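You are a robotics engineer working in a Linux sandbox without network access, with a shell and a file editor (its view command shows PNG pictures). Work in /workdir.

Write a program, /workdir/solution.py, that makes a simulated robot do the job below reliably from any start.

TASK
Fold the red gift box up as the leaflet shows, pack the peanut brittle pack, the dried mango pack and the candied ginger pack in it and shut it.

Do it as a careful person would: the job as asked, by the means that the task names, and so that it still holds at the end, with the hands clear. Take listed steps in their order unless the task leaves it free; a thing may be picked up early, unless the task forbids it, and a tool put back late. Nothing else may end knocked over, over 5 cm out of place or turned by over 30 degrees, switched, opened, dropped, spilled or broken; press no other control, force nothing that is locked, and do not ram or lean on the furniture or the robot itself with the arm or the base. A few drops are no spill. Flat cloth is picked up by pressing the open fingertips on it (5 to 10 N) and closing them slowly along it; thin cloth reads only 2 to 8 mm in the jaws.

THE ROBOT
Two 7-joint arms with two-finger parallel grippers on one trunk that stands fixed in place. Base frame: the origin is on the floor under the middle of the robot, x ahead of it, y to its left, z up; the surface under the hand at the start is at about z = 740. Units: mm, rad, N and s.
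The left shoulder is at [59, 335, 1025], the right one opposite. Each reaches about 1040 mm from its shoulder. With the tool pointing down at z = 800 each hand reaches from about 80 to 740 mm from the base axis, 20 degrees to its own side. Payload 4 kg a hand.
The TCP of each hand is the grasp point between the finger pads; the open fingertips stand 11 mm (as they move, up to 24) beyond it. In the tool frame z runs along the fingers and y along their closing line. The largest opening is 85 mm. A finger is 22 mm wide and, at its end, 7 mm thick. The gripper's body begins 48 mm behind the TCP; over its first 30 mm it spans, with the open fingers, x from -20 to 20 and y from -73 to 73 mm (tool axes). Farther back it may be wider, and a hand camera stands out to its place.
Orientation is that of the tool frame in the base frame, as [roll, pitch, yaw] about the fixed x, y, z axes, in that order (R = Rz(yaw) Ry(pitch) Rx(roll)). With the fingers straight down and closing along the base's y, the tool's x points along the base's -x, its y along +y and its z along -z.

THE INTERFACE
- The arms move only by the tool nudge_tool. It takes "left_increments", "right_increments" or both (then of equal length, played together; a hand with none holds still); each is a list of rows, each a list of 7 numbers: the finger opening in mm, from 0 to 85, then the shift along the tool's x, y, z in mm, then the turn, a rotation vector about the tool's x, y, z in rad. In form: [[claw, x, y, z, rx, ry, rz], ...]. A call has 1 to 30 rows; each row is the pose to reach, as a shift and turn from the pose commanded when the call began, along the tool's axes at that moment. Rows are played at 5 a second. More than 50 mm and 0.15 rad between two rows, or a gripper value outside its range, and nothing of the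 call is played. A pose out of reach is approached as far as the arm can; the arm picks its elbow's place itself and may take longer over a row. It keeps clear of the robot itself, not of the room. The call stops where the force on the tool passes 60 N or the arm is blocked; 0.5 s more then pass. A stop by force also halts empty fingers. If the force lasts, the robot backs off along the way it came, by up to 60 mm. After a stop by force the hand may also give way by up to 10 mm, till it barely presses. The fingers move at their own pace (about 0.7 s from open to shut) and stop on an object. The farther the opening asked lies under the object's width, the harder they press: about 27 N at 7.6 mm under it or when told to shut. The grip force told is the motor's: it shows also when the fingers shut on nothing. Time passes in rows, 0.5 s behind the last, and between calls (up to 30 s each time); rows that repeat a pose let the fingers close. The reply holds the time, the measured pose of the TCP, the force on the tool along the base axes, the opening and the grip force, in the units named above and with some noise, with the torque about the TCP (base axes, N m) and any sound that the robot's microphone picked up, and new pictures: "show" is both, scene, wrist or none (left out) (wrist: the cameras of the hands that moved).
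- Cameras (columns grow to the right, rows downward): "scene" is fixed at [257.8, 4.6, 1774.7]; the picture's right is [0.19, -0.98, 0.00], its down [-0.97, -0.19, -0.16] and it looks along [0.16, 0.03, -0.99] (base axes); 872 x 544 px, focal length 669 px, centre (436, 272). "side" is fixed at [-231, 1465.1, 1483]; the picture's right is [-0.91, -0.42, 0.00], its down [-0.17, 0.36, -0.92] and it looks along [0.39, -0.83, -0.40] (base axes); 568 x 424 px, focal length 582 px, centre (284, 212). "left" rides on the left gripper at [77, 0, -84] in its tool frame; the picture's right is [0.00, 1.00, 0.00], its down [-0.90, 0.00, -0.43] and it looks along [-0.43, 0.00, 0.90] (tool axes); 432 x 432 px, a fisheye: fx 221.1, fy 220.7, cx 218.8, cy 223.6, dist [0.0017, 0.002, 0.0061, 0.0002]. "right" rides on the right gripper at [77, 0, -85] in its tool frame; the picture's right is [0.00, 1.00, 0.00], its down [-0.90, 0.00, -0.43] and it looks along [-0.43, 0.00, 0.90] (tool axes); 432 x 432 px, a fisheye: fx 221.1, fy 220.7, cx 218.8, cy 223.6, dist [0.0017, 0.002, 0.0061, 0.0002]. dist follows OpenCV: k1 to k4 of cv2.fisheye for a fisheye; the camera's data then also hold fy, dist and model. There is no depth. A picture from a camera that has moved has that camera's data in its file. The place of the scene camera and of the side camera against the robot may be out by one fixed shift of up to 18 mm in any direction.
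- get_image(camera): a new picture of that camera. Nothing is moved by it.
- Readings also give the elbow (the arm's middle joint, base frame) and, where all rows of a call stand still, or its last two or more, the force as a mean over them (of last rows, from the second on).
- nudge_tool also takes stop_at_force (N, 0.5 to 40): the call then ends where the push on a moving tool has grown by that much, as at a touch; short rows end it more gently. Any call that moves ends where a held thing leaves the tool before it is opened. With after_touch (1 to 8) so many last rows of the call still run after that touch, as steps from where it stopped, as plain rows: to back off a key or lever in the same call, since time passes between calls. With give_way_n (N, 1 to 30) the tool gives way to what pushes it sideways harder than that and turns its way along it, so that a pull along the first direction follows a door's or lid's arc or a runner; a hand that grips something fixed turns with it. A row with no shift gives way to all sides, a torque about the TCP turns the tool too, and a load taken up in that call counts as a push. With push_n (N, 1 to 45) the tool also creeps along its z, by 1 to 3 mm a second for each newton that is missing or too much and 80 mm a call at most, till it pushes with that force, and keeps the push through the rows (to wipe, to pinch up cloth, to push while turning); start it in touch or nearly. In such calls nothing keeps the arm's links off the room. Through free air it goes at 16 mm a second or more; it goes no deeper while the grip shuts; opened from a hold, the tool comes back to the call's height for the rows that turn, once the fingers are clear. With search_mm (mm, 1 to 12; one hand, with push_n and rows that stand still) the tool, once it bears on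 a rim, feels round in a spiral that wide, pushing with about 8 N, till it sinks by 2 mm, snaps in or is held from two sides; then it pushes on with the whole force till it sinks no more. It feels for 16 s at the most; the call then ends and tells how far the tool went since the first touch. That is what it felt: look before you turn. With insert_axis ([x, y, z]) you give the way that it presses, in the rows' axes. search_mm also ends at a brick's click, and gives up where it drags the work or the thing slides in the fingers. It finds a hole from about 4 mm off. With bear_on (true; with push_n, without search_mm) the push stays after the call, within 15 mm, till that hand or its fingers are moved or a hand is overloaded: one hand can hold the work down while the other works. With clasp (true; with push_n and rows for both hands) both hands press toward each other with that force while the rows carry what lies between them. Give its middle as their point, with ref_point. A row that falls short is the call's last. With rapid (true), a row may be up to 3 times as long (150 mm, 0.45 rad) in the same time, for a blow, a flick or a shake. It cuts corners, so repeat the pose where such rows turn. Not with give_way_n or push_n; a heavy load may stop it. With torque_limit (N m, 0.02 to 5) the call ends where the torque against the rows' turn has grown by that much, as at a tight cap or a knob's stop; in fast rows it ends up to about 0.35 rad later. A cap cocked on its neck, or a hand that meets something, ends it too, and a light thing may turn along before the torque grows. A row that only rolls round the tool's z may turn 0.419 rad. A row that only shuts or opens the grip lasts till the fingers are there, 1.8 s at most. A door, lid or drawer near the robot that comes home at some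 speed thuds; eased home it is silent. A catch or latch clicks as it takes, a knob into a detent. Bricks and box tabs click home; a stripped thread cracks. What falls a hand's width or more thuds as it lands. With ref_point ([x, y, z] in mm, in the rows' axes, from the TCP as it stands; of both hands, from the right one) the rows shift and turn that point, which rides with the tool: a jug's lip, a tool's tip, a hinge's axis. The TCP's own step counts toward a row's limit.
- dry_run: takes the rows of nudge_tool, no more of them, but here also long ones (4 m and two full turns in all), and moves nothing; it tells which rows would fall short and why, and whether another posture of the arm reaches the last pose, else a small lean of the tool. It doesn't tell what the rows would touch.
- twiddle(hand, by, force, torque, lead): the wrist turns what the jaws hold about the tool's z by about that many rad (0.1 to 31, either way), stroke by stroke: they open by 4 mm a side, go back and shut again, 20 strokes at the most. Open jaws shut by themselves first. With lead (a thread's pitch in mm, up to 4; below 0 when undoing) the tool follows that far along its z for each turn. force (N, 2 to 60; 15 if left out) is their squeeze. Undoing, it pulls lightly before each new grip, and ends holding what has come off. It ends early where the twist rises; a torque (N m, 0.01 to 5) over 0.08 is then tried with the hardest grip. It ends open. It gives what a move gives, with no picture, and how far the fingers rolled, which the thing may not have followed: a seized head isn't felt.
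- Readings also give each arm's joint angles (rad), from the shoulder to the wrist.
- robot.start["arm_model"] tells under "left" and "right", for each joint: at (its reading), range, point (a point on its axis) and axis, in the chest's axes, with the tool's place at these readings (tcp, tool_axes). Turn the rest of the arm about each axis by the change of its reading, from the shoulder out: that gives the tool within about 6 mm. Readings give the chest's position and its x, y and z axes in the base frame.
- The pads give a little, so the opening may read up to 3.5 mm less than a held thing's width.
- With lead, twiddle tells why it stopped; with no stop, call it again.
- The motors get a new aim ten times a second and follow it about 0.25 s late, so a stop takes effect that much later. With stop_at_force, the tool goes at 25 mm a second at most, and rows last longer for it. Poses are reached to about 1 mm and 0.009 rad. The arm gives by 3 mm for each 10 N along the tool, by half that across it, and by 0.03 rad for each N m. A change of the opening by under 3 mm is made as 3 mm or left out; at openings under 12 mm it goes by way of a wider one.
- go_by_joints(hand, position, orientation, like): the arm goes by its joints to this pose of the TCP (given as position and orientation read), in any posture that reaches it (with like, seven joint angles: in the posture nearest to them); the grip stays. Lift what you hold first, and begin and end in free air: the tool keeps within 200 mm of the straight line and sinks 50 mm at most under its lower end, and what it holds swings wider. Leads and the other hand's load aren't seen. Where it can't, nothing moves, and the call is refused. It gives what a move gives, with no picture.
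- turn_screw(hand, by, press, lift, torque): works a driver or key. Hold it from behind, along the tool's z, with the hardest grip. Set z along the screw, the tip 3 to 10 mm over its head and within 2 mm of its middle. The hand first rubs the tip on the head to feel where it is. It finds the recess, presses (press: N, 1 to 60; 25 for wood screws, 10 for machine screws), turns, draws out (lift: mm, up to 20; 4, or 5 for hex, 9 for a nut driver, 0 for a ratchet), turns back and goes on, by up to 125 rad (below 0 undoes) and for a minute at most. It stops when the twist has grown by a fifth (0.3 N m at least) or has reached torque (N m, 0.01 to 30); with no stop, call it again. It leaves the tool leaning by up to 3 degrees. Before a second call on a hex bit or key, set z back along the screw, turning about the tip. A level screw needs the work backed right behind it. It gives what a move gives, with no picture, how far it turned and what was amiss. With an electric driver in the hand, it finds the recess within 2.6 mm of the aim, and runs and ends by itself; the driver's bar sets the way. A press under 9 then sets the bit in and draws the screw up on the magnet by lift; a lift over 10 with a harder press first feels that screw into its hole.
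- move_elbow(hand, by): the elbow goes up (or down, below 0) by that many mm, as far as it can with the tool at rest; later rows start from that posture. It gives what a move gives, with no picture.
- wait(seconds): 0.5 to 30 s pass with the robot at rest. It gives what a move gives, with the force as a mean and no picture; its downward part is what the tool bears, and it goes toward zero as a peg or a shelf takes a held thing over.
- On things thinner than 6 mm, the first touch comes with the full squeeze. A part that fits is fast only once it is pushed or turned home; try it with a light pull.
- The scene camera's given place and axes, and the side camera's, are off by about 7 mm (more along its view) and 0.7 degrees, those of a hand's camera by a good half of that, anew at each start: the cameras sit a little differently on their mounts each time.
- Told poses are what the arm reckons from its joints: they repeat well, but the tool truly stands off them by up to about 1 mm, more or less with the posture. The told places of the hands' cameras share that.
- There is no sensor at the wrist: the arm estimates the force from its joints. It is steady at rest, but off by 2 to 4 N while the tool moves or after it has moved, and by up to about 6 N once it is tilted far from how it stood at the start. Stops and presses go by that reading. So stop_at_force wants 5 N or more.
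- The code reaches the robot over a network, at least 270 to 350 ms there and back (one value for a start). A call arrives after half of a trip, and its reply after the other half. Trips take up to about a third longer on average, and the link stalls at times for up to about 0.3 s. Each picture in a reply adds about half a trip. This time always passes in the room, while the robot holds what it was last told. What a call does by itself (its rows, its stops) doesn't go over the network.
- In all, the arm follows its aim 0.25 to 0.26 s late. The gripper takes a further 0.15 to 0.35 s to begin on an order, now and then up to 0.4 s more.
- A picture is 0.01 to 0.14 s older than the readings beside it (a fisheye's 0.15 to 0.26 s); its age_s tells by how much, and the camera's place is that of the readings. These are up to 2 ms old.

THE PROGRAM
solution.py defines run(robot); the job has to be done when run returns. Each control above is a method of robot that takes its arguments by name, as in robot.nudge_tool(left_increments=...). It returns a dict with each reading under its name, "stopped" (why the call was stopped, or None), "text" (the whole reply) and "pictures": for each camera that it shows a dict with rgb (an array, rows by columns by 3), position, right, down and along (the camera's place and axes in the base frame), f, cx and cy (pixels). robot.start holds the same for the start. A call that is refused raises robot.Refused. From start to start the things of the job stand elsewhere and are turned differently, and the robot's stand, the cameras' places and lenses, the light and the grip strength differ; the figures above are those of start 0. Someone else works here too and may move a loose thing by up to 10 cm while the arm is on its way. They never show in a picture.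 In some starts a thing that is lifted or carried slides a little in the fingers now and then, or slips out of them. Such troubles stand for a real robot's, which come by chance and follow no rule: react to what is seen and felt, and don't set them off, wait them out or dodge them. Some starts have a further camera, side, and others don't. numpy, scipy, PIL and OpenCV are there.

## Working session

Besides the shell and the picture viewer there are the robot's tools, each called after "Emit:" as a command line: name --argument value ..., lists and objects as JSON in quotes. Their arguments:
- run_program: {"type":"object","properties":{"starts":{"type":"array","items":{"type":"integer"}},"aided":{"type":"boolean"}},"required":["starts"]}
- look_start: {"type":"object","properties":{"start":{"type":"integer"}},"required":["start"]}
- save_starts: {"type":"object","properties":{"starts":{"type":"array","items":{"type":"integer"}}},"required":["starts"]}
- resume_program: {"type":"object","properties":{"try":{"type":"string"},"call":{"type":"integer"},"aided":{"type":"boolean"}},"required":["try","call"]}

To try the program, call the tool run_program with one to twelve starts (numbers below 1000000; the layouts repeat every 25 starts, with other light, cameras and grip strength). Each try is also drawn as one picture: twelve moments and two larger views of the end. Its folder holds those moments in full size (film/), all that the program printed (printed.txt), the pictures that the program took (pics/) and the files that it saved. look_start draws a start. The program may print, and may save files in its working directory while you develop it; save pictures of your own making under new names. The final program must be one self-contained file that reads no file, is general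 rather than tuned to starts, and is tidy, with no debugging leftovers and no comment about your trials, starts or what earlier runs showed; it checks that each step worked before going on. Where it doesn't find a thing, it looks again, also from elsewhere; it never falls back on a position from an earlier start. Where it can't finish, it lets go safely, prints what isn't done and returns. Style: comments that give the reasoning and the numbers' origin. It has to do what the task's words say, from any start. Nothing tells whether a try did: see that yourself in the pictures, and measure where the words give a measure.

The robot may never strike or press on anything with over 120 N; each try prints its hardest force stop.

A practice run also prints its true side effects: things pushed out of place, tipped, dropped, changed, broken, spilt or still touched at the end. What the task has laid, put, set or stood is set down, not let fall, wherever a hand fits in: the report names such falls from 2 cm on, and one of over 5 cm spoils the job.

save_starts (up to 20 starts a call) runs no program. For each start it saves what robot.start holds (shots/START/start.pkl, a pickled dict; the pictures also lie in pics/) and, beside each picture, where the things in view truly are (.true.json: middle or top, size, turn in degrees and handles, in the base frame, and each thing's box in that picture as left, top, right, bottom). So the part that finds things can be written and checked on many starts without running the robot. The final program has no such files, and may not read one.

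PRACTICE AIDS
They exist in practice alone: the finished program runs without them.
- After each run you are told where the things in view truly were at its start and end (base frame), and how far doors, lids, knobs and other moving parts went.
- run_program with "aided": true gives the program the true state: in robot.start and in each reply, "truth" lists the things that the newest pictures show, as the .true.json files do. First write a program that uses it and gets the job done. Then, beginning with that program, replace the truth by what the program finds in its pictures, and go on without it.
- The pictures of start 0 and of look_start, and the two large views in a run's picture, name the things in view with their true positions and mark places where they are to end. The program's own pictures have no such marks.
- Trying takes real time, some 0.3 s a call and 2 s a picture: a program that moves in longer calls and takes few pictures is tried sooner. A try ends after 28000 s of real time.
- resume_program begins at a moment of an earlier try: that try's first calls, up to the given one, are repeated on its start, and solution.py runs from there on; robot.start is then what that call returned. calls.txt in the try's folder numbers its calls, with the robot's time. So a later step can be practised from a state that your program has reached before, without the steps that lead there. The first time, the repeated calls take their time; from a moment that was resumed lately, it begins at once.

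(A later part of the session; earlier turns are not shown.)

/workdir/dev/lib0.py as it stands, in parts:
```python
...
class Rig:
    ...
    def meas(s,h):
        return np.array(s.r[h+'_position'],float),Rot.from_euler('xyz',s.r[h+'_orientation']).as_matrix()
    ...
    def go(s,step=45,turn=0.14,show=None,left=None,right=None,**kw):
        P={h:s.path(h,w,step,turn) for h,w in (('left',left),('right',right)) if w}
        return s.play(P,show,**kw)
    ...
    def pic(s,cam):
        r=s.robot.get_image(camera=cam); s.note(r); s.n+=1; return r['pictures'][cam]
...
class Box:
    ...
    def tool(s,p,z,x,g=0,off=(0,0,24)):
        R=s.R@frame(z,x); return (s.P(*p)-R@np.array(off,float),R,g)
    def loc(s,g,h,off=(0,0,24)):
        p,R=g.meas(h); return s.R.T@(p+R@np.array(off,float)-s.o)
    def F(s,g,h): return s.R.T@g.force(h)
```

```bash
cd /workdir/dev; cat >> lib0.py <<'EOF'
import builtins
def print(*a,**k):
    with open('log.txt','a') as f: builtins.print(*a,file=f,**k)
EOF
cat > e2.py <<'EOF'
def run(robot):
    g=Rig(robot); B=Box(g)
    v={484:'A',496:'B'}.get(int(g.r['left_position'][0]),'C'); print('variant',v)
    D=[0,0,-1]
    if v=='A': T=lambda x,z:B.tool((-x,-20,z),D,[1,0,0],0,(-11,0,24)) if 0 else B.tool((-x-11,-20,z),D,[1,0,0])
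    if v=='B': T=lambda x,z:B.tool((-x-7,-20,z),D,[0,-1,0]) if 0 else B.tool((-x-7,-20,z),D,[0,1,0])
    if v=='C':
        a=np.radians(6); T=lambda x,z:B.tool((-x,-20,z+0.7),[np.sin(a),0,-np.cos(a)],[0,1,0],40,(0,-20,22))
    Z=[0,-0.64,-0.77]; X=[1,0,0]
    print(B.R.T@T(150,0)[1][:,1])
    g.go(left=[T(150,150),T(150,12),T(150,12),T(150,12)],right=[B.tool((10,100,150),Z,X),B.tool((10,50,12),Z,X)])
    g.go(left=[T(150,-6)],step=2,stop_at_force=5); 
    p,R=g.meas('left'); z0=p[2]-T(150,0)[0][2]; print('table at',z0)
    g.go(right=[B.tool((10,50,-1),Z,X)]*3,left=[T(150,z0+0.3)]*3)
    print('hold',B.loc(g,'right'),B.F(g,'right'))
    def look(tag,x,z,pic=True):
        if pic: g.pic('left')
        p,R=g.meas('left'); print(tag,'err',B.R.T@(p-T(x,z)[0]),'F',B.F(g,'left'),B.F(g,'right'),g.truth['left side']['now'] if pic else '',g.truth['red gift box']['centre'])
    for x in (142,140,138,136):
        g.go(left=[T(x,z0)]*2); look('push %d'%x,x,z0,x==136)
    for a in (1.5,3,5,8,12,20,35):
        x=91.5+44.5*np.cos(np.radians(a)); z=z0+47*np.sin(np.radians(a))
        g.go(left=[T(x,z)]*2,step=2); look('arc %.1f'%a,x,z)
EOF
cat lib0.py e2.py > ../solution.py
```

```text
(no output)
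```

Emit:
run_program --starts '[0,25,50]' --aided true

```text
start 0: the program ran to its end; ended at 27 s after 22 calls; force stops 0; side effects: gift box is still touched; picture: runs/006_start0/film.png
truly, at the start (base frame, mm): red gift box middle [404.0, 297.0, 741.0], turned -175.0 degrees; peanut brittle pack middle [481.0, -138.0, 758.0], turned 163.0 degrees; red gift box inside top [404.0, 295.0, 743.0], turned -175.0 degrees; dried mango pack middle [459.0, -213.0, 758.0], turned 163.0 degrees; candied ginger pack middle [436.0, -288.0, 758.0], turned 163.0 degrees; red gift box left back ear middle [527.0, 209.0, 741.0], turned to 0.0 degrees (shut 90.0, open 0.0); red gift box left side middle [519.0, 306.0, 741.0], turned to 0.0 degrees (shut 90.0, open 0.0); sweets board middle [459.0, -213.0, 744.0], turned 163.0 degrees; red gift box back wall middle [412.0, 199.0, 741.0], turned to -0.0 degrees (shut 90.0, open 0.0); red gift box left lid wing middle [524.0, 112.0, 741.0], turned to 0.0 degrees (shut 90.0, open 0.0); gift box leaflet middle [726.0, 165.0, 873.0], turned -91.0 degrees; red gift box lid middle [419.0, 106.0, 741.0], turned to -0.0 degrees (shut 90.0, open 0.0); red gift box left front ear middle [511.0, 406.0, 741.0], turned to -0.0 degrees (shut 90.0, open 0.0); red gift box front wall middle [396.0, 395.0, 741.0], turned to -0.0 degrees (shut 90.0, open 0.0); red gift box lid flap middle [426.0, 18.0, 741.0], turned to 0.0 degrees (shut 90.0, open 0.0); red gift box right back ear middle [297.0, 191.0, 741.0], turned to 0.0 degrees (shut 90.0, open 0.0)
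truly, at the end (base frame, mm): red gift box middle [405.0, 299.0, 741.0], turned -175.0 degrees; peanut brittle pack middle [481.0, -138.0, 758.0], turned 163.0 degrees; red gift box inside top [405.0, 297.0, 743.0], turned -175.0 degrees; dried mango pack middle [459.0, -213.0, 758.0], turned 163.0 degrees; candied ginger pack middle [436.0, -288.0, 758.0], turned 163.0 degrees; red gift box back wall middle [412.0, 201.0, 741.0], turned to 0.0 degrees (shut 90.0, open 0.0); red gift box left side middle [520.0, 308.0, 742.0], turned to 0.0 degrees (shut 90.0, open 0.0); red gift box left front ear middle [512.0, 407.0, 742.0], turned to 0.0 degrees (shut 90.0, open 0.0); red gift box right back ear middle [297.0, 192.0, 742.0], turned to 0.0 degrees (shut 90.0, open 0.0); red gift box right side middle [289.0, 289.0, 742.0], turned to 0.0 degrees (shut 90.0, open 0.0); red gift box lid middle [420.0, 108.0, 742.0], turned to -0.0 degrees (shut 90.0, open 0.0); red gift box left back ear middle [527.0, 210.0, 742.0], turned to 0.0 degrees (shut 90.0, open 0.0); red gift box right lid wing middle [315.0, 97.0, 742.0], turned to 0.0 degrees (shut 90.0, open 0.0); red gift box front wall middle [397.0, 397.0, 742.0], turned to 0.0 degrees (shut 90.0, open 0.0); red gift box left lid wing middle [525.0, 113.0, 742.0], turned to 0.0 degrees (shut 90.0, open 0.0); red gift box wall top middle [395.0, 424.0, 742.0], turned to 0.0 degrees (shut 90.0, open 0.0)
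truly, parts that move: red gift box left back ear turns from 90 (shut) to 0 (open) degrees: 0 at the start, 0 to 0 on the way, 0 at the end; red gift box left side turns from 90 (shut) to 0 (open) degrees: 0 at the start, 0 to 0 on the way, 0 at the end; red gift box back wall turns from 90 (shut) to 0 (open) degrees: -0 at the start, -0 to -0 on the way, 0 at the end; red gift box left lid wing turns from 90 (shut) to 0 (open) degrees: 0 at the start, 0 to 0 on the way, 0 at the end; red gift box lid turns from 90 (shut) to 0 (open) degrees: -0 at the start, -0 to -0 on the way, -0 at the end; red gift box left front ear turns from 90 (shut) to 0 (open) degrees: -0 at the start, -0 to -0 on the way, 0 at the end; red gift box front wall turns from 90 (shut) to 0 (open) degrees: -0 at the start, -0 to -0 on the way, 0 at the end; red gift box lid flap turns from 90 (shut) to 0 (open) degrees: 0 at the start, 0 to 0 on the way, 0 at the end

start 25: the program ran to its end; ended at 27 s after 22 calls; force stops 0; side effects: gift box is still touched; picture: runs/006_start25/film.png
truly, at the start (base frame, mm): red gift box middle [404.0, 297.0, 741.0], turned -175.0 degrees; peanut brittle pack middle [481.0, -138.0, 758.0], turned 163.0 degrees; red gift box inside top [404.0, 296.0, 743.0], turned -175.0 degrees; dried mango pack middle [459.0, -213.0, 758.0], turned 163.0 degrees; candied ginger pack middle [436.0, -288.0, 758.0], turned 163.0 degrees; sweets board middle [459.0, -213.0, 744.0], turned 163.0 degrees; red gift box left back ear middle [527.0, 209.0, 741.0], turned to 0.0 degrees (shut 90.0, open 0.0); red gift box back wall middle [412.0, 199.0, 741.0], turned to -0.0 degrees (shut 90.0, open 0.0); red gift box left side middle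 [519.0, 306.0, 741.0], turned to 0.0 degrees (shut 90.0, open 0.0); gift box leaflet middle [726.0, 165.0, 873.0], turned -91.0 degrees; red gift box left lid wing middle [524.0, 112.0, 741.0], turned to 0.0 degrees (shut 90.0, open 0.0); red gift box lid middle [419.0, 107.0, 741.0], turned to -0.0 degrees (shut 90.0, open 0.0); red gift box lid flap middle [426.0, 18.0, 741.0], turned to 0.0 degrees (shut 90.0, open 0.0); red gift box left front ear middle [511.0, 406.0, 741.0], turned to -0.0 degrees (shut 90.0, open 0.0); yellow t-shirt middle [741.0, -267.0, 772.0], its own corners (two of the hem, then the upper outer ends) [[639.0, -294.0, 742.0], [728.0, -308.0, 741.0], [814.0, -339.0, 743.0], [703.0, -173.0, 741.0]], the middle of its top edge [837.0, -233.0, 749.0], 23% lying open; red gift box front wall middle [396.0, 395.0, 741.0], turned to -0.0 degrees (shut 90.0, open 0.0)
truly, at the end (base frame, mm): red gift box middle [403.0, 299.0, 741.0], turned -175.0 degrees; peanut brittle pack middle [481.0, -138.0, 758.0], turned 163.0 degrees; red gift box inside top [403.0, 297.0, 743.0], turned -175.0 degrees; dried mango pack middle [459.0, -213.0, 758.0], turned 163.0 degrees; candied ginger pack middle [436.0, -288.0, 758.0], turned 163.0 degrees; red gift box back wall middle [412.0, 201.0, 741.0], turned to 0.0 degrees (shut 90.0, open 0.0); red gift box left side middle [518.0, 309.0, 742.0], turned to 0.1 degrees (shut 90.0, open 0.0); red gift box left front ear middle [509.0, 409.0, 742.0], turned to -0.0 degrees (shut 90.0, open 0.0); red gift box right back ear middle [297.0, 191.0, 742.0], turned to 0.0 degrees (shut 90.0, open 0.0); red gift box right side middle [288.0, 289.0, 742.0], turned to 0.0 degrees (shut 90.0, open 0.0); red gift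 box lid middle [420.0, 108.0, 741.0], turned to -0.0 degrees (shut 90.0, open 0.0); red gift box left back ear middle [527.0, 212.0, 742.0], turned to 0.0 degrees (shut 90.0, open 0.0); red gift box right lid wing middle [316.0, 96.0, 742.0], turned to 0.0 degrees (shut 90.0, open 0.0); red gift box front wall middle [394.0, 397.0, 742.0], turned to -0.0 degrees (shut 90.0, open 0.0); red gift box left lid wing middle [525.0, 115.0, 742.0], turned to 0.0 degrees (shut 90.0, open 0.0); red gift box wall top middle [392.0, 424.0, 742.0], turned to -0.0 degrees (shut 90.0, open 0.0)
truly, parts that move: red gift box left back ear turns from 90 (shut) to 0 (open) degrees: 0 at the start, 0 to 0 on the way, 0 at the end; red gift box back wall turns from 90 (shut) to 0 (open) degrees: -0 at the start, -0 to -0 on the way, 0 at the end; red gift box left side turns from 90 (shut) to 0 (open) degrees: 0 at the start, 0 to 6.4 on the way, 0.1 at the end; red gift box left lid wing turns from 90 (shut) to 0 (open) degrees: 0 at the start, 0 to 0 on the way, 0 at the end; red gift box lid turns from 90 (shut) to 0 (open) degrees: -0 at the start, -0 to -0 on the way, -0 at the end; red gift box lid flap turns from 90 (shut) to 0 (open) degrees: 0 at the start, 0 to 0 on the way, 0 at the end; red gift box left front ear turns from 90 (shut) to 0 (open) degrees: -0 at the start, -0 to -0 on the way, -0 at the end; red gift box front wall turns from 90 (shut) to 0 (open) degrees: -0 at the start, -0 to -0 on the way, -0 at the end

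start 50: the program ran to its end; ended at 35 s after 23 calls; force stops 1, the hardest at 60 N; side effects: gift box is still touched; picture: runs/006_start50/film.png
truly, at the start (base frame, mm): red gift box middle [404.0, 297.0, 741.0], turned -175.0 degrees; peanut brittle pack middle [481.0, -138.0, 758.0], turned 163.0 degrees; red gift box inside top [404.0, 296.0, 743.0], turned -175.0 degrees; dried mango pack middle [459.0, -213.0, 758.0], turned 163.0 degrees; candied ginger pack middle [436.0, -288.0, 758.0], turned 163.0 degrees; sweets board middle [459.0, -213.0, 744.0], turned 163.0 degrees; red gift box left back ear middle [527.0, 209.0, 741.0], turned to 0.0 degrees (shut 90.0, open 0.0); red gift box left side middle [519.0, 306.0, 741.0], turned to 0.0 degrees (shut 90.0, open 0.0); red gift box back wall middle [412.0, 199.0, 741.0], turned to -0.0 degrees (shut 90.0, open 0.0); red gift box left lid wing middle [524.0, 112.0, 741.0], turned to 0.0 degrees (shut 90.0, open 0.0); gift box leaflet middle [726.0, 165.0, 873.0], turned -91.0 degrees; red gift box lid middle [419.0, 107.0, 741.0], turned to -0.0 degrees (shut 90.0, open 0.0); yellow t-shirt middle [741.0, -267.0, 772.0], its own corners (two of the hem, then the upper outer ends) [[639.0, -294.0, 742.0], [728.0, -308.0, 741.0], [814.0, -339.0, 743.0], [703.0, -173.0, 741.0]], the middle of its top edge [837.0, -233.0, 749.0], 23% lying open; red gift box left front ear middle [511.0, 406.0, 741.0], turned to -0.0 degrees (shut 90.0, open 0.0); red gift box front wall middle [396.0, 395.0, 741.0], turned to -0.0 degrees (shut 90.0, open 0.0); red gift box right back ear middle [297.0, 191.0, 741.0], turned to 0.0 degrees (shut 90.0, open 0.0)
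truly, at the end (base frame, mm): red gift box middle [404.0, 298.0, 741.0], turned -175.0 degrees; peanut brittle pack middle [481.0, -138.0, 758.0], turned 163.0 degrees; red gift box inside top [404.0, 297.0, 743.0], turned -175.0 degrees; dried mango pack middle [459.0, -213.0, 758.0], turned 163.0 degrees; candied ginger pack middle [436.0, -288.0, 758.0], turned 163.0 degrees; red gift box back wall middle [412.0, 200.0, 741.0], turned to 0.0 degrees (shut 90.0, open 0.0); red gift box left side middle [519.0, 308.0, 741.0], turned to 0.0 degrees (shut 90.0, open 0.0); red gift box left front ear middle [510.0, 407.0, 742.0], turned to 0.1 degrees (shut 90.0, open 0.0); red gift box right back ear middle [297.0, 191.0, 742.0], turned to 0.0 degrees (shut 90.0, open 0.0); red gift box left back ear middle [527.0, 210.0, 742.0], turned to 0.2 degrees (shut 90.0, open 0.0); red gift box lid middle [419.0, 108.0, 741.0], turned to -0.0 degrees (shut 90.0, open 0.0); red gift box right side middle [288.0, 289.0, 742.0], turned to 0.0 degrees (shut 90.0, open 0.0); red gift box right lid wing middle [315.0, 96.0, 742.0], turned to 0.0 degrees (shut 90.0, open 0.0); red gift box front wall middle [395.0, 396.0, 742.0], turned to 0.0 degrees (shut 90.0, open 0.0); red gift box left lid wing middle [525.0, 113.0, 742.0], turned to 0.0 degrees (shut 90.0, open 0.0); red gift box wall top middle [393.0, 424.0, 742.0], turned to -0.0 degrees (shut 90.0, open 0.0)
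truly, parts that move: red gift box left back ear turns from 90 (shut) to 0 (open) degrees: 0 at the start, 0 to 0.2 on the way, 0.2 at the end; red gift box left side turns from 90 (shut) to 0 (open) degrees: 0 at the start, 0 to 1.1 on the way, 0 at the end; red gift box back wall turns from 90 (shut) to 0 (open) degrees: -0 at the start, -0 to -0 on the way, 0 at the end; red gift box left lid wing turns from 90 (shut) to 0 (open) degrees: 0 at the start, 0 to 0 on the way, 0 at the end; red gift box lid turns from 90 (shut) to 0 (open) degrees: -0 at the start, -0 to -0 on the way, -0 at the end; red gift box left front ear turns from 90 (shut) to 0 (open) degrees: -0 at the start, -0 to 0.1 on the way, 0.1 at the end; red gift box front wall turns from 90 (shut) to 0 (open) degrees: -0 at the start, -0 to -0 on the way, 0 at the end; red gift box right back ear turns from 90 (shut) to 0 (open) degrees: 0 at the start, 0 to 0 on the way, 0 at the end
```

```bash
cd /workdir; for d in $(ls -d runs/* | tail -3); do ls $d; cut -c1-200 $d/log.txt; done
```

```text
calls.txt
film
film.png
log.txt
pics
printed.txt
solution.py
variant A
[ 0. -1.  0.]
  STOP stopped in row 4 (left hand): the force on the tool changed by as much as was asked; the commanded pose now lies on the row's line, as far along as the tool got
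table at 8.0
  SHORT right [0.1 0.6 6.1] [0.39, 1.11, -0.71, 1.61, 0.25, 0.13, 2.37]
hold [ 9.8 49.3  5.2] [-0.8  1.8  7.4]
push 142 err [-0.1 -0.1  0.5] F [-1.   1.8 -1.2] [-1.   1.6  7.4]  [404.0, 298.0, 741.0]
push 140 err [-0.1  0.2  0.6] F [-1.3 -1.9  0.7] [-0.8  1.5  7.5]  [404.0, 298.0, 741.0]
push 138 err [-0.4  0.2  0.8] F [ 0.  -0.8  0.5] [-1.   1.5  7.4]  [404.0, 298.0, 741.0]
push 136 err [-0.1  0.8  1. ] F [-1.  -1.2 -0.3] [-1.   1.5  7.4] 0.0 [404.0, 298.0, 741.0]
arc 1.5 err [0.1 0.4 0.2] F [-0.  -1.3 -0.2] [-1.   1.2  7.2] 0.0 [405.0, 298.0, 741.0]
arc 3.0 err [0.2 0.6 0.2] F [-1.7 -0.8 -1.7] [-1.   1.3  7.3] 0.0 [405.0, 298.0, 741.0]
arc 5.0 err [0.5 0.6 0. ] F [-0.  -2.4 -2.3] [-1.1  1.3  7.2] 0.0 [405.0, 298.0, 741.0]
arc 8.0 err [ 0.5  0.4 -0.2] F [ 0.6 -0.3 -2. ] [-1.2  1.1  7. ] 0.0 [405.0, 298.0, 741.0]
arc 12.0 err [ 0.1  0.1 -0.1] F [ 1.2 -1.3 -1. ] [-1.2  1.1  7. ] 0.0 [405.0, 298.0, 741.0]
arc 20.0 err [ 0.5  0.4 -0.1] F [-0.   0.7 -1.8] [-1.6  0.5  7.1] 0.0 [405.0, 299.0, 741.0]
arc 35.0 err [0.2 0.  0.5] F [-0.7 -1.5 -3.7] [-1.5  0.8  7.1] 0.0 [405.0, 299.0, 741.0]
calls.txt
film
film.png
log.txt
pics
printed.txt
solution.py
variant B
[ 1. -0.  0.]
  STOP stopped in row 8 (left hand): the force on the tool changed by as much as was asked; the commanded pose now lies on the row's line, as far along as the tool got
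table at -0.7999999999999545
hold [10.1 49.3  5. ] [ 0.8 -0.9 10.2]
push 142 err [0.6 0.1 0.4] F [-2.3  2.3  1.7] [ 0.9 -0.9 10.4]  [404.0, 298.0, 741.0]
push 140 err [0.7 0.3 0.4] F [-1.7  1.2  1.4] [ 1.  -1.3 10.3]  [404.0, 298.0, 741.0]
push 138 err [-0.2 -0.   0.3] F [-4.6  2.1  0.8] [ 1.  -1.3 10.2]  [404.0, 298.0, 741.0]
push 136 err [-1.5 -0.3  0.3] F [-5.4  1.5  1.3] [ 1.  -1.7 10.2] 0.4 [404.0, 299.0, 741.0]
arc 1.5 err [-1.2 -0.7  0.7] F [-5.6  0.8  0.2] [ 1.3 -1.6 10.1] 2.0 [404.0, 299.0, 741.0]
arc 3.0 err [-1.1 -0.8 -0.6] F [-5.2  0.8  0.5] [ 1.4 -1.7 10.3] 2.0 [403.0, 299.0, 741.0]
arc 5.0 err [-1.2 -1.  -0.1] F [-4.8 -0.2 -0.4] [ 1.2 -1.7 10.3] 4.4 [403.0, 299.0, 741.0]
arc 8.0 err [-0.4 -1.4 -0.8] F [-4.9  0.4 -0.6] [ 1.5 -1.8 10.3] 6.4 [403.0, 299.0, 741.0]
arc 12.0 err [0.8 0.  0.4] F [-0.   1.   0.1] [ 1.5 -1.9 10.2] 0.1 [403.0, 299.0, 741.0]
arc 20.0 err [0.4 0.  0. ] F [-0.6  0.8 -1.3] [ 1.4 -2.1 10.3] 0.1 [403.0, 299.0, 741.0]
arc 35.0 err [ 0.2 -0.   0. ] F [-0.1 -0.5 -0.3] [ 1.1 -2.3 10.2] 0.1 [403.0, 299.0, 741.0]
calls.txt
film
film.png
log.txt
pics
printed.txt
solution.py
variant C
[ 1.  -0.   0.1]
  STOP stopped in row 8 (left hand): the force on the tool changed by as much as was asked; the commanded pose now lies on the row's line, as far along as the tool got
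table at 0.029949036544962837
  SHORT right [0.1 0.5 6. ] [0.37, 1.12, -0.74, 1.61, 0.49, 0.14, 2.15]
hold [ 9.8 49.5  5.1] [ 2.5  1.5 11. ]
push 142 err [0.3 0.3 0.7] F [ 0.2  1.3 -1.1] [ 2.6  1.3 11.3]  [404.0, 298.0, 741.0]
push 140 err [-0.  -0.1  0.3] F [ 0.3 -1.1 -0.9] [ 2.3  1.2 11. ]  [404.0, 298.0, 741.0]
push 138 err [-1.2 -0.2  0.6] F [-2.3 -0.3 -1.4] [ 2.5  1.4 11.3]  [404.0, 298.0, 741.0]
push 136 err [-2.1 -0.3  1. ] F [-5.7 -1.3 -0.3] [ 2.7  2.  11.1] 1.1 [404.0, 298.0, 741.0]
  TEXT left hand out of reach, approached as far as the arm can: row 12 (row 12: joint 6 at its end (1 is at the shoulder); short by 4.0 mm and 0.105 rad) | the left wrist leant on something, up to 8 
  SHORT left [-17.9  -2.    3.6] [-0.04, 1.43, -0.07, 0.5, 0.01, 2.05, 1.49]
arc 1.5 err [18.   0.4  3.6] F [-1.7 -1.8  4.3] [ 2.9  1.3 10.6] -0.0 [403.0, 298.0, 741.0]
  TEXT left hand out of reach, approached as far as the arm can: row 1 (row 1: joint 6 at its end (1 is at the shoulder); short by 3.0 mm and 0.087 rad)
  SHORT left [-21.   -2.4  43.1] [-0.08, 1.44, -0.24, 0.5, 0.15, 2.05, 1.44]
arc 3.0 err [21.1  0.5 43.1] F [ 0.1 -0.7  3.6] [ 2.8  1.5 10.9] -0.0 [403.0, 298.0, 741.0]
  TEXT left hand out of reach, approached as far as the arm can: row 1 (row 1: joint 6 at its end (1 is at the shoulder); short by 2.0 mm and 0.07 rad)
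  SHORT left [28.6  2.  35.5] [-0.05, 1.44, -0.12, 0.5, 0.05, 2.05, 1.48]
arc 5.0 err [-28.7   0.5  35.5] F [-0.7 -0.5  3.3] [ 2.8  1.6 10.6] -0.0 [403.0, 298.0, 741.0]
  TEXT left hand out of reach, approached as far as the arm can: row 1 (row 1: joint 6 at its end (1 is at the shoulder); short by 2.0 mm and 0.087 rad)
  SHORT left [-21.2  -2.2   4.8] [-0.04, 1.43, -0.06, 0.5, 0.01, 2.05, 1.5]
  TEXT left hand out of reach, approached as far as the arm can: row 1 (row 1: joint 6 at its end (1 is at the shoulder); short by 2.0 mm and 0.087 rad)
  SHORT left [-23.5  -2.5   3.6] [-0.04, 1.43, -0.06, 0.51, 0.01, 2.05, 1.5]
arc 8.0 err [23.6  0.4  3.6] F [-1.  -1.9  4.1] [ 2.7  1.5 10.8] -0.0 [403.0, 298.0, 741.0]
  TEXT stops so far: 1, the hardest at 60 N
  STOP stopped in row 21 (left hand): the force on the tool passed its limit at 60 N (the readings are from after the stop); the commanded pose is now the measured one
arc 12.0 err [-12.7   0.2   6.8] F [-1.5  1.5  2.6] [3.4 0.7 4. ] -0.0 [404.0, 299.0, 741.0]
  TEXT left hand out of reach, approached as far as the arm can: row 15 (row 15: joint 6 at its end (1 is at the shoulder); short by 2.0 mm and 0.087 rad) | stops so far: 1, the hardest at 60 N
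  SHORT left [-5.4 -0.7 -6.2] [-0.05, 1.4, -0.1, 0.52, 0.02, 2.05, 1.48]
arc 20.0 err [ 5.5  0.2 -6.2] F [-0.5  0.9 -1.6] [ 2.6 -0.1  3.6] 0.0 [404.0, 298.0, 741.0]
  TEXT left hand out of reach, approached as far as the arm can: row 1 (row 1: joint 6 at its end (1 is at the shoulder); short by 2.0 mm and 0.105 rad) | stops so far: 1, the hardest at 60 N
  SHORT left [ 2.4  0.2 38.5] [-0.05, 1.4, -0.1, 0.53, 0.03, 2.04, 1.48]
arc 35.0 err [-2.4  0.  38.5] F [-0.2  1.8 -0.8] [ 2.4 -0.   4. ] 0.0 [404.0, 298.0, 741.0]
```

```bash
cd /workdir; ls -l --time-style=full-iso runs/006*/log.txt runs/006*/film.png runs/006*/pics/000_left.png | cut -c30-; pip list 2>/dev/null | head -30; which gcc g++ cc; cd dev; cat > e2.py <<'EOF'
def run(robot):
    g=Rig(robot); B=Box(g)
    D=[0,0,-1]
    T=lambda x,z:B.tool((-x-7,0,z),D,[0,1,0])
    Z=[0,-0.42,-0.9]; X=[1,0,0]
    g.go(left=[T(150,150),T(150,8),T(150,8),T(150,8)],right=[B.tool((30,100,150),Z,X),B.tool((30,10,9),Z,X)])
    g.go(left=[T(150,-6)],step=2,stop_at_force=8); 
    p,R=g.meas('left'); z0=p[2]-T(150,0)[0][2]; print('table at',z0)
    g.go(left=[T(150,z0+0.5)])
    R=g.cmd['right'][1]
    try:
        g.go(right=[B.tool((30,10,8),Z,X)]*5,push_n=25,bear_on=True,insert_axis=list(map(float,R.T@np.array([0,0,-1.]))))
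    except robot.Refused as e:
        print('refused',e); g.go(right=[B.tool((30,10,8),Z,X)]*5,push_n=25,bear_on=True)
    print('hold',B.loc(g,'right'),B.F(g,'right'))
    def look(tag,x,z,pic=True):
        if pic: g.pic('left')
        p,R=g.meas('left'); print(tag,'err',B.R.T@(p-T(x,z)[0]),'F',B.F(g,'left'),B.F(g,'right'),g.truth['left side']['now'] if pic else '',g.truth['red gift box']['centre'],g.r['clock'])
    for x in (138,136,134):
        g.go(left=[T(x,z0+0.3)]*2); look('push %d'%x,x,z0,x==134)
    def arc(a,r): return 91.5+r*np.cos(np.radians(a))-5*max(0,1-a/60), z0+r*np.sin(np.radians(a))
    a0=0
    for a1 in (8,20,45,70,90):
        g.go(left=[T(*arc(a,47.5 if a<50 else 47.5-(a-50)/4)) for a in np.arange(a0+2,a1+1,2 if a1<30 else 4)]+[T(*arc(a1,47.5 if a1<50 else 47.5-(a1-50)/4))]); look('arc %.1f'%a1,*arc(a1,47.5 if a1<50 else 47.5-(a1-50)/4)); a0=a1
    for top in (90,110,130,150):
        g.go(left=[T(*arc(a,38)) for a in range(70,top+1,10)]); look('top %d'%top,*arc(top,38))
        g.go(left=[T(*arc(a,38)) for a in range(top,89,-10)]+[T(150,36)],step=12); look('back',150,36)
    g.r=robot.wait(seconds=10); look('later',150,36)
EOF
cat lib0.py e2.py > ../solution.py
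```

```text
583 1970-01-01 00:00:00.000000000 +0000 runs/006_start0/film.png
303 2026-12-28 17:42:39.062460818 +0000 runs/006_start0/log.txt
950 1970-01-01 00:00:00.000000000 +0000 runs/006_start0/pics/000_left.png
913 1970-01-01 00:00:00.000000000 +0000 runs/006_start25/film.png
247 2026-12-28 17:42:46.122461156 +0000 runs/006_start25/log.txt
088 1970-01-01 00:00:00.000000000 +0000 runs/006_start25/pics/000_left.png
710 1970-01-01 00:00:00.000000000 +0000 runs/006_start50/film.png
278 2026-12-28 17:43:19.502462752 +0000 runs/006_start50/log.txt
869 1970-01-01 00:00:00.000000000 +0000 runs/006_start50/pics/000_left.png
which: no gcc in (/usr/local/sbin:/usr/local/bin:/usr/sbin:/usr/bin:/sbin:/bin)
which: no g++ in (/usr/local/sbin:/usr/local/bin:/usr/sbin:/usr/bin:/sbin:/bin)
which: no cc in (/usr/local/sbin:/usr/local/bin:/usr/sbin:/usr/bin:/sbin:/bin)
```

Emit:
run_program --starts '[0]' --aided true

```text
start 0: the program ran to its end; ended at 63 s after 36 calls; force stops 0; side effects: gift box is still touched; picture: runs/007_start0/film.png
truly, at the start (base frame, mm): red gift box middle [404.0, 297.0, 741.0], turned -175.0 degrees; peanut brittle pack middle [481.0, -138.0, 758.0], turned 163.0 degrees; red gift box inside top [404.0, 295.0, 743.0], turned -175.0 degrees; dried mango pack middle [459.0, -213.0, 758.0], turned 163.0 degrees; candied ginger pack middle [436.0, -288.0, 758.0], turned 163.0 degrees; red gift box left back ear middle [527.0, 209.0, 741.0], turned to 0.0 degrees (shut 90.0, open 0.0); red gift box left side middle [519.0, 306.0, 741.0], turned to 0.0 degrees (shut 90.0, open 0.0); sweets board middle [459.0, -213.0, 744.0], turned 163.0 degrees; red gift box back wall middle [412.0, 199.0, 741.0], turned to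 -0.0 degrees (shut 90.0, open 0.0); red gift box left lid wing middle [524.0, 112.0, 741.0], turned to 0.0 degrees (shut 90.0, open 0.0); gift box leaflet middle [726.0, 165.0, 873.0], turned -91.0 degrees; red gift box lid middle [419.0, 106.0, 741.0], turned to -0.0 degrees (shut 90.0, open 0.0); red gift box left front ear middle [511.0, 406.0, 741.0], turned to -0.0 degrees (shut 90.0, open 0.0); red gift box front wall middle [396.0, 395.0, 741.0], turned to -0.0 degrees (shut 90.0, open 0.0); red gift box lid flap middle [426.0, 18.0, 741.0], turned to 0.0 degrees (shut 90.0, open 0.0); red gift box right back ear middle [297.0, 191.0, 741.0], turned to 0.0 degrees (shut 90.0, open 0.0)
truly, at the end (base frame, mm): red gift box middle [406.0, 302.0, 741.0], turned -175.0 degrees; peanut brittle pack middle [481.0, -138.0, 758.0], turned 163.0 degrees; red gift box inside top [406.0, 300.0, 743.0], turned -175.0 degrees; dried mango pack middle [459.0, -213.0, 758.0], turned 163.0 degrees; candied ginger pack middle [436.0, -288.0, 758.0], turned 163.0 degrees; red gift box left side middle [521.0, 311.0, 742.0], turned to 0.1 degrees (shut 90.0, open 0.0); red gift box back wall middle [414.0, 204.0, 741.0], turned to 0.0 degrees (shut 90.0, open 0.0); red gift box right side middle [290.0, 292.0, 742.0], turned to 0.0 degrees (shut 90.0, open 0.0); red gift box left back ear middle [529.0, 214.0, 742.0], turned to 0.0 degrees (shut 90.0, open 0.0); red gift box right back ear middle [299.0, 195.0, 742.0], turned to 0.0 degrees (shut 90.0, open 0.0); red gift box front wall middle [397.0, 399.0, 742.0], turned to -0.0 degrees (shut 90.0, open 0.0); red gift box left front ear middle [512.0, 411.0, 742.0], turned to 0.0 degrees (shut 90.0, open 0.0); red gift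 box right front ear middle [282.0, 391.0, 742.0], turned to 0.0 degrees (shut 90.0, open 0.0); red gift box wall top middle [395.0, 427.0, 742.0], turned to -0.0 degrees (shut 90.0, open 0.0); red gift box lid middle [422.0, 111.0, 742.0], turned to -0.0 degrees (shut 90.0, open 0.0); red gift box inner wall middle [393.0, 454.0, 742.0], turned to -0.0 degrees (shut 90.0, open 0.0)
truly, parts that move: red gift box left back ear turns from 90 (shut) to 0 (open) degrees: 0 at the start, 0 to 0 on the way, 0 at the end; red gift box left side turns from 90 (shut) to 0 (open) degrees: 0 at the start, 0 to 8.2 on the way, 0.1 at the end; red gift box back wall turns from 90 (shut) to 0 (open) degrees: -0 at the start, -0 to -0 on the way, 0 at the end; red gift box left lid wing turns from 90 (shut) to 0 (open) degrees: 0 at the start, 0 to 0 on the way, 0 at the end; red gift box lid turns from 90 (shut) to 0 (open) degrees: -0 at the start, -0 to -0 on the way, -0 at the end; red gift box left front ear turns from 90 (shut) to 0 (open) degrees: -0 at the start, -0 to -0 on the way, 0 at the end; red gift box front wall turns from 90 (shut) to 0 (open) degrees: -0 at the start, -0 to -0 on the way, -0 at the end; red gift box lid flap turns from 90 (shut) to 0 (open) degrees: 0 at the start, 0 to 0 on the way, 0 at the end
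```

```bash
cd /workdir; for d in $(ls -d runs/* | tail -1); do cut -c1-200 $d/log.txt; done
```

```text
  STOP stopped in row 7 (left hand): the force on the tool changed by as much as was asked; the commanded pose now lies on the row's line, as far along as the tool got
table at 0.0
hold [28.4  8.1  3.5] [ 2.8  8.7 23.1]
push 138 err [-1.   0.5  1.4] F [-5.3 -0.7 -3.1] [ 3.   9.2 25. ]  [405.0, 299.0, 741.0] 10.8
push 136 err [-2.8  0.4  1.5] F [-5.5  0.4 -2.5] [ 3.2  9.  24.7]  [405.0, 299.0, 741.0] 12.1
push 134 err [-4.4  0.3  2.7] F [-7.3 -0.2 -0.9] [ 3.1  8.8 24.7] 2.6 [405.0, 300.0, 741.0] 13.4
arc 8.0 err [-3.9  0.2  0.3] F [-6.7 -0.7 -3.1] [ 3.1  8.6 24.6] 8.2 [405.0, 300.0, 741.0] 15.8
arc 20.0 err [0.8 0.  0.2] F [-0.3  0.1 -3.1] [ 2.6  8.2 24.5] 0.1 [405.0, 300.0, 741.0] 18.6
arc 45.0 err [0.9 0.2 0.2] F [-0.6  0.9 -1.3] [ 2.8  7.9 24.1] 0.1 [405.0, 300.0, 741.0] 21.6
arc 70.0 err [ 0.4  0.6 -0. ] F [-1.2 -0.2 -1.3] [ 2.5  7.6 24. ] 0.1 [405.0, 300.0, 741.0] 24.3
arc 90.0 err [ 0.5  0.2 -0.2] F [-2.1 -0.7 -1.1] [ 2.8  7.6 24.1] 0.1 [405.0, 300.0, 741.0] 26.9
top 90 err [0.6 0.7 0.6] F [-1.3 -1.2 -0.2] [ 2.6  7.5 24.1] 0.1 [405.0, 300.0, 741.0] 28.9
back err [0.8 0.2 0.3] F [-1.1 -0.7 -3.4] [ 2.5  7.2 23.8] 0.1 [405.0, 301.0, 741.0] 31.4
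top 110 err [ 0.6  0.  -0.4] F [ 0.5  0.5 -1.8] [ 2.3  6.8 23.7] 0.1 [405.0, 301.0, 741.0] 34.0
back err [ 0.9  0.6 -0.1] F [ 0.9 -0.5 -1.1] [ 2.2  6.7 23.7] 0.1 [405.0, 301.0, 741.0] 37.0
top 130 err [0.2 0.2 0.3] F [-1.3 -0.3  1. ] [ 2.1  6.2 23.6] 0.1 [405.0, 301.0, 741.0] 40.1
back err [1.2 0.2 0.2] F [ 1.1 -0.6 -1.5] [ 2.   6.5 23.6] 0.1 [405.0, 301.0, 741.0] 43.5
top 150 err [ 0.8  0.4 -0.3] F [-0.1 -0.1 -1.3] [ 1.9  6.1 23.2] 0.1 [405.0, 301.0, 741.0] 47.0
back err [0.4 0.4 0.1] F [ 0.2 -1.2 -1. ] [ 1.6  5.8 23.1] 0.1 [405.0, 301.0, 741.0] 50.8
later err [0.6 0.4 0.2] F [ 0.3 -1.2 -0.9] [ 1.7  5.9 24.4] 0.1 [406.0, 302.0, 741.0] 62.1
```

```bash
cd /workdir/dev; cat >> lib0.py <<'EOF'
import os,re
def startno():
    m=re.search(r'start(\d+)',os.getcwd()); print(os.getcwd(),time.strftime('%H:%M:%S'))
    return int(m.group(1)) if m else 0
EOF
cat > e2.py <<'EOF'
def run(robot):
    g=Rig(robot); B=Box(g); v=startno()//25
    face,pre,da=[('back',10,2),('back',10,8),('side',6,2),('side',10,2),('pad',6,2),('pad',10,2)][v]; print(face,pre,da)
    D=[0,0,-1]
    if face=='back': T=lambda x,z:B.tool((-x-7,0,z),D,[0,1,0])
    if face=='side': T=lambda x,z:B.tool((-x-11,0,z),D,[1,0,0])
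    if face=='pad': T=lambda x,z:B.tool((-x,0,z+0.7),[0.1,0,-1],[0,1,0],45,(0,-22.5,21))
    Z=[0,-0.42,-0.9]; X=[1,0,0]
    g.go(left=[T(150,150),T(150,8),T(150,8),T(150,8)],right=[B.tool((40,100,150),Z,X),B.tool((40,10,9),Z,X)])
    g.go(left=[T(150,-6)],step=2,stop_at_force=9); 
    p,R=g.meas('left'); z0=p[2]-T(150,0)[0][2]; print('table at',z0)
    g.go(left=[T(150,z0+0.5)],right=[B.tool((40,10,-14),Z,X)]*3)
    print('hold',B.loc(g,'right'),B.F(g,'right'))
    def look(tag,x,z,pic=True):
        if pic: g.pic('left')
        p,R=g.meas('left'); print(tag,'err',B.R.T@(p-T(x,z)[0]),'F',B.F(g,'left'),g.truth['left side']['now'] if pic else '',g.truth['red gift box']['centre'],g.r['clock'])
    def arc(a):
        r=48.2-pre
        return 91.5+r*np.cos(np.radians(a)), z0-1+r*np.sin(np.radians(a))+min(a/20,1)*pre*np.sin(np.radians(a))*np.cos(np.radians(a))
    g.go(left=[T(*arc(0))]*2,step=4); look('push',*arc(0))
    a0=0
    for a1 in ((8,14,20,40) if da<5 else (40,)):
        g.go(left=[T(*arc(a)) for a in np.arange(a0+da,a1+1,da)]); look('arc %.1f'%a1,*arc(a1)); a0=a1
    if g.truth['left side']['now']<20: return
    def arc2(a,r=38): return 91.5+r*np.cos(np.radians(a)), z0+r*np.sin(np.radians(a))
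    g.go(left=[T(*arc(a)) for a in np.arange(45,71,5)]); look('arc 70',*arc(70))
    for top in (90,110,130,150) if face!='pad' else (80,):
        g.go(left=[T(*arc2(a)) for a in range(70,top+1,10)]); look('top %d'%top,*arc2(top))
        g.go(left=[T(*arc2(a)) for a in range(top,89,-10)]+[T(150,36)],step=12); look('back',150,36)
    g.r=robot.wait(seconds=5); look('later',150,36)
    print(time.strftime('%H:%M:%S'))
EOF
cat lib0.py e2.py > ../solution.py
```

```text
(no output)
```

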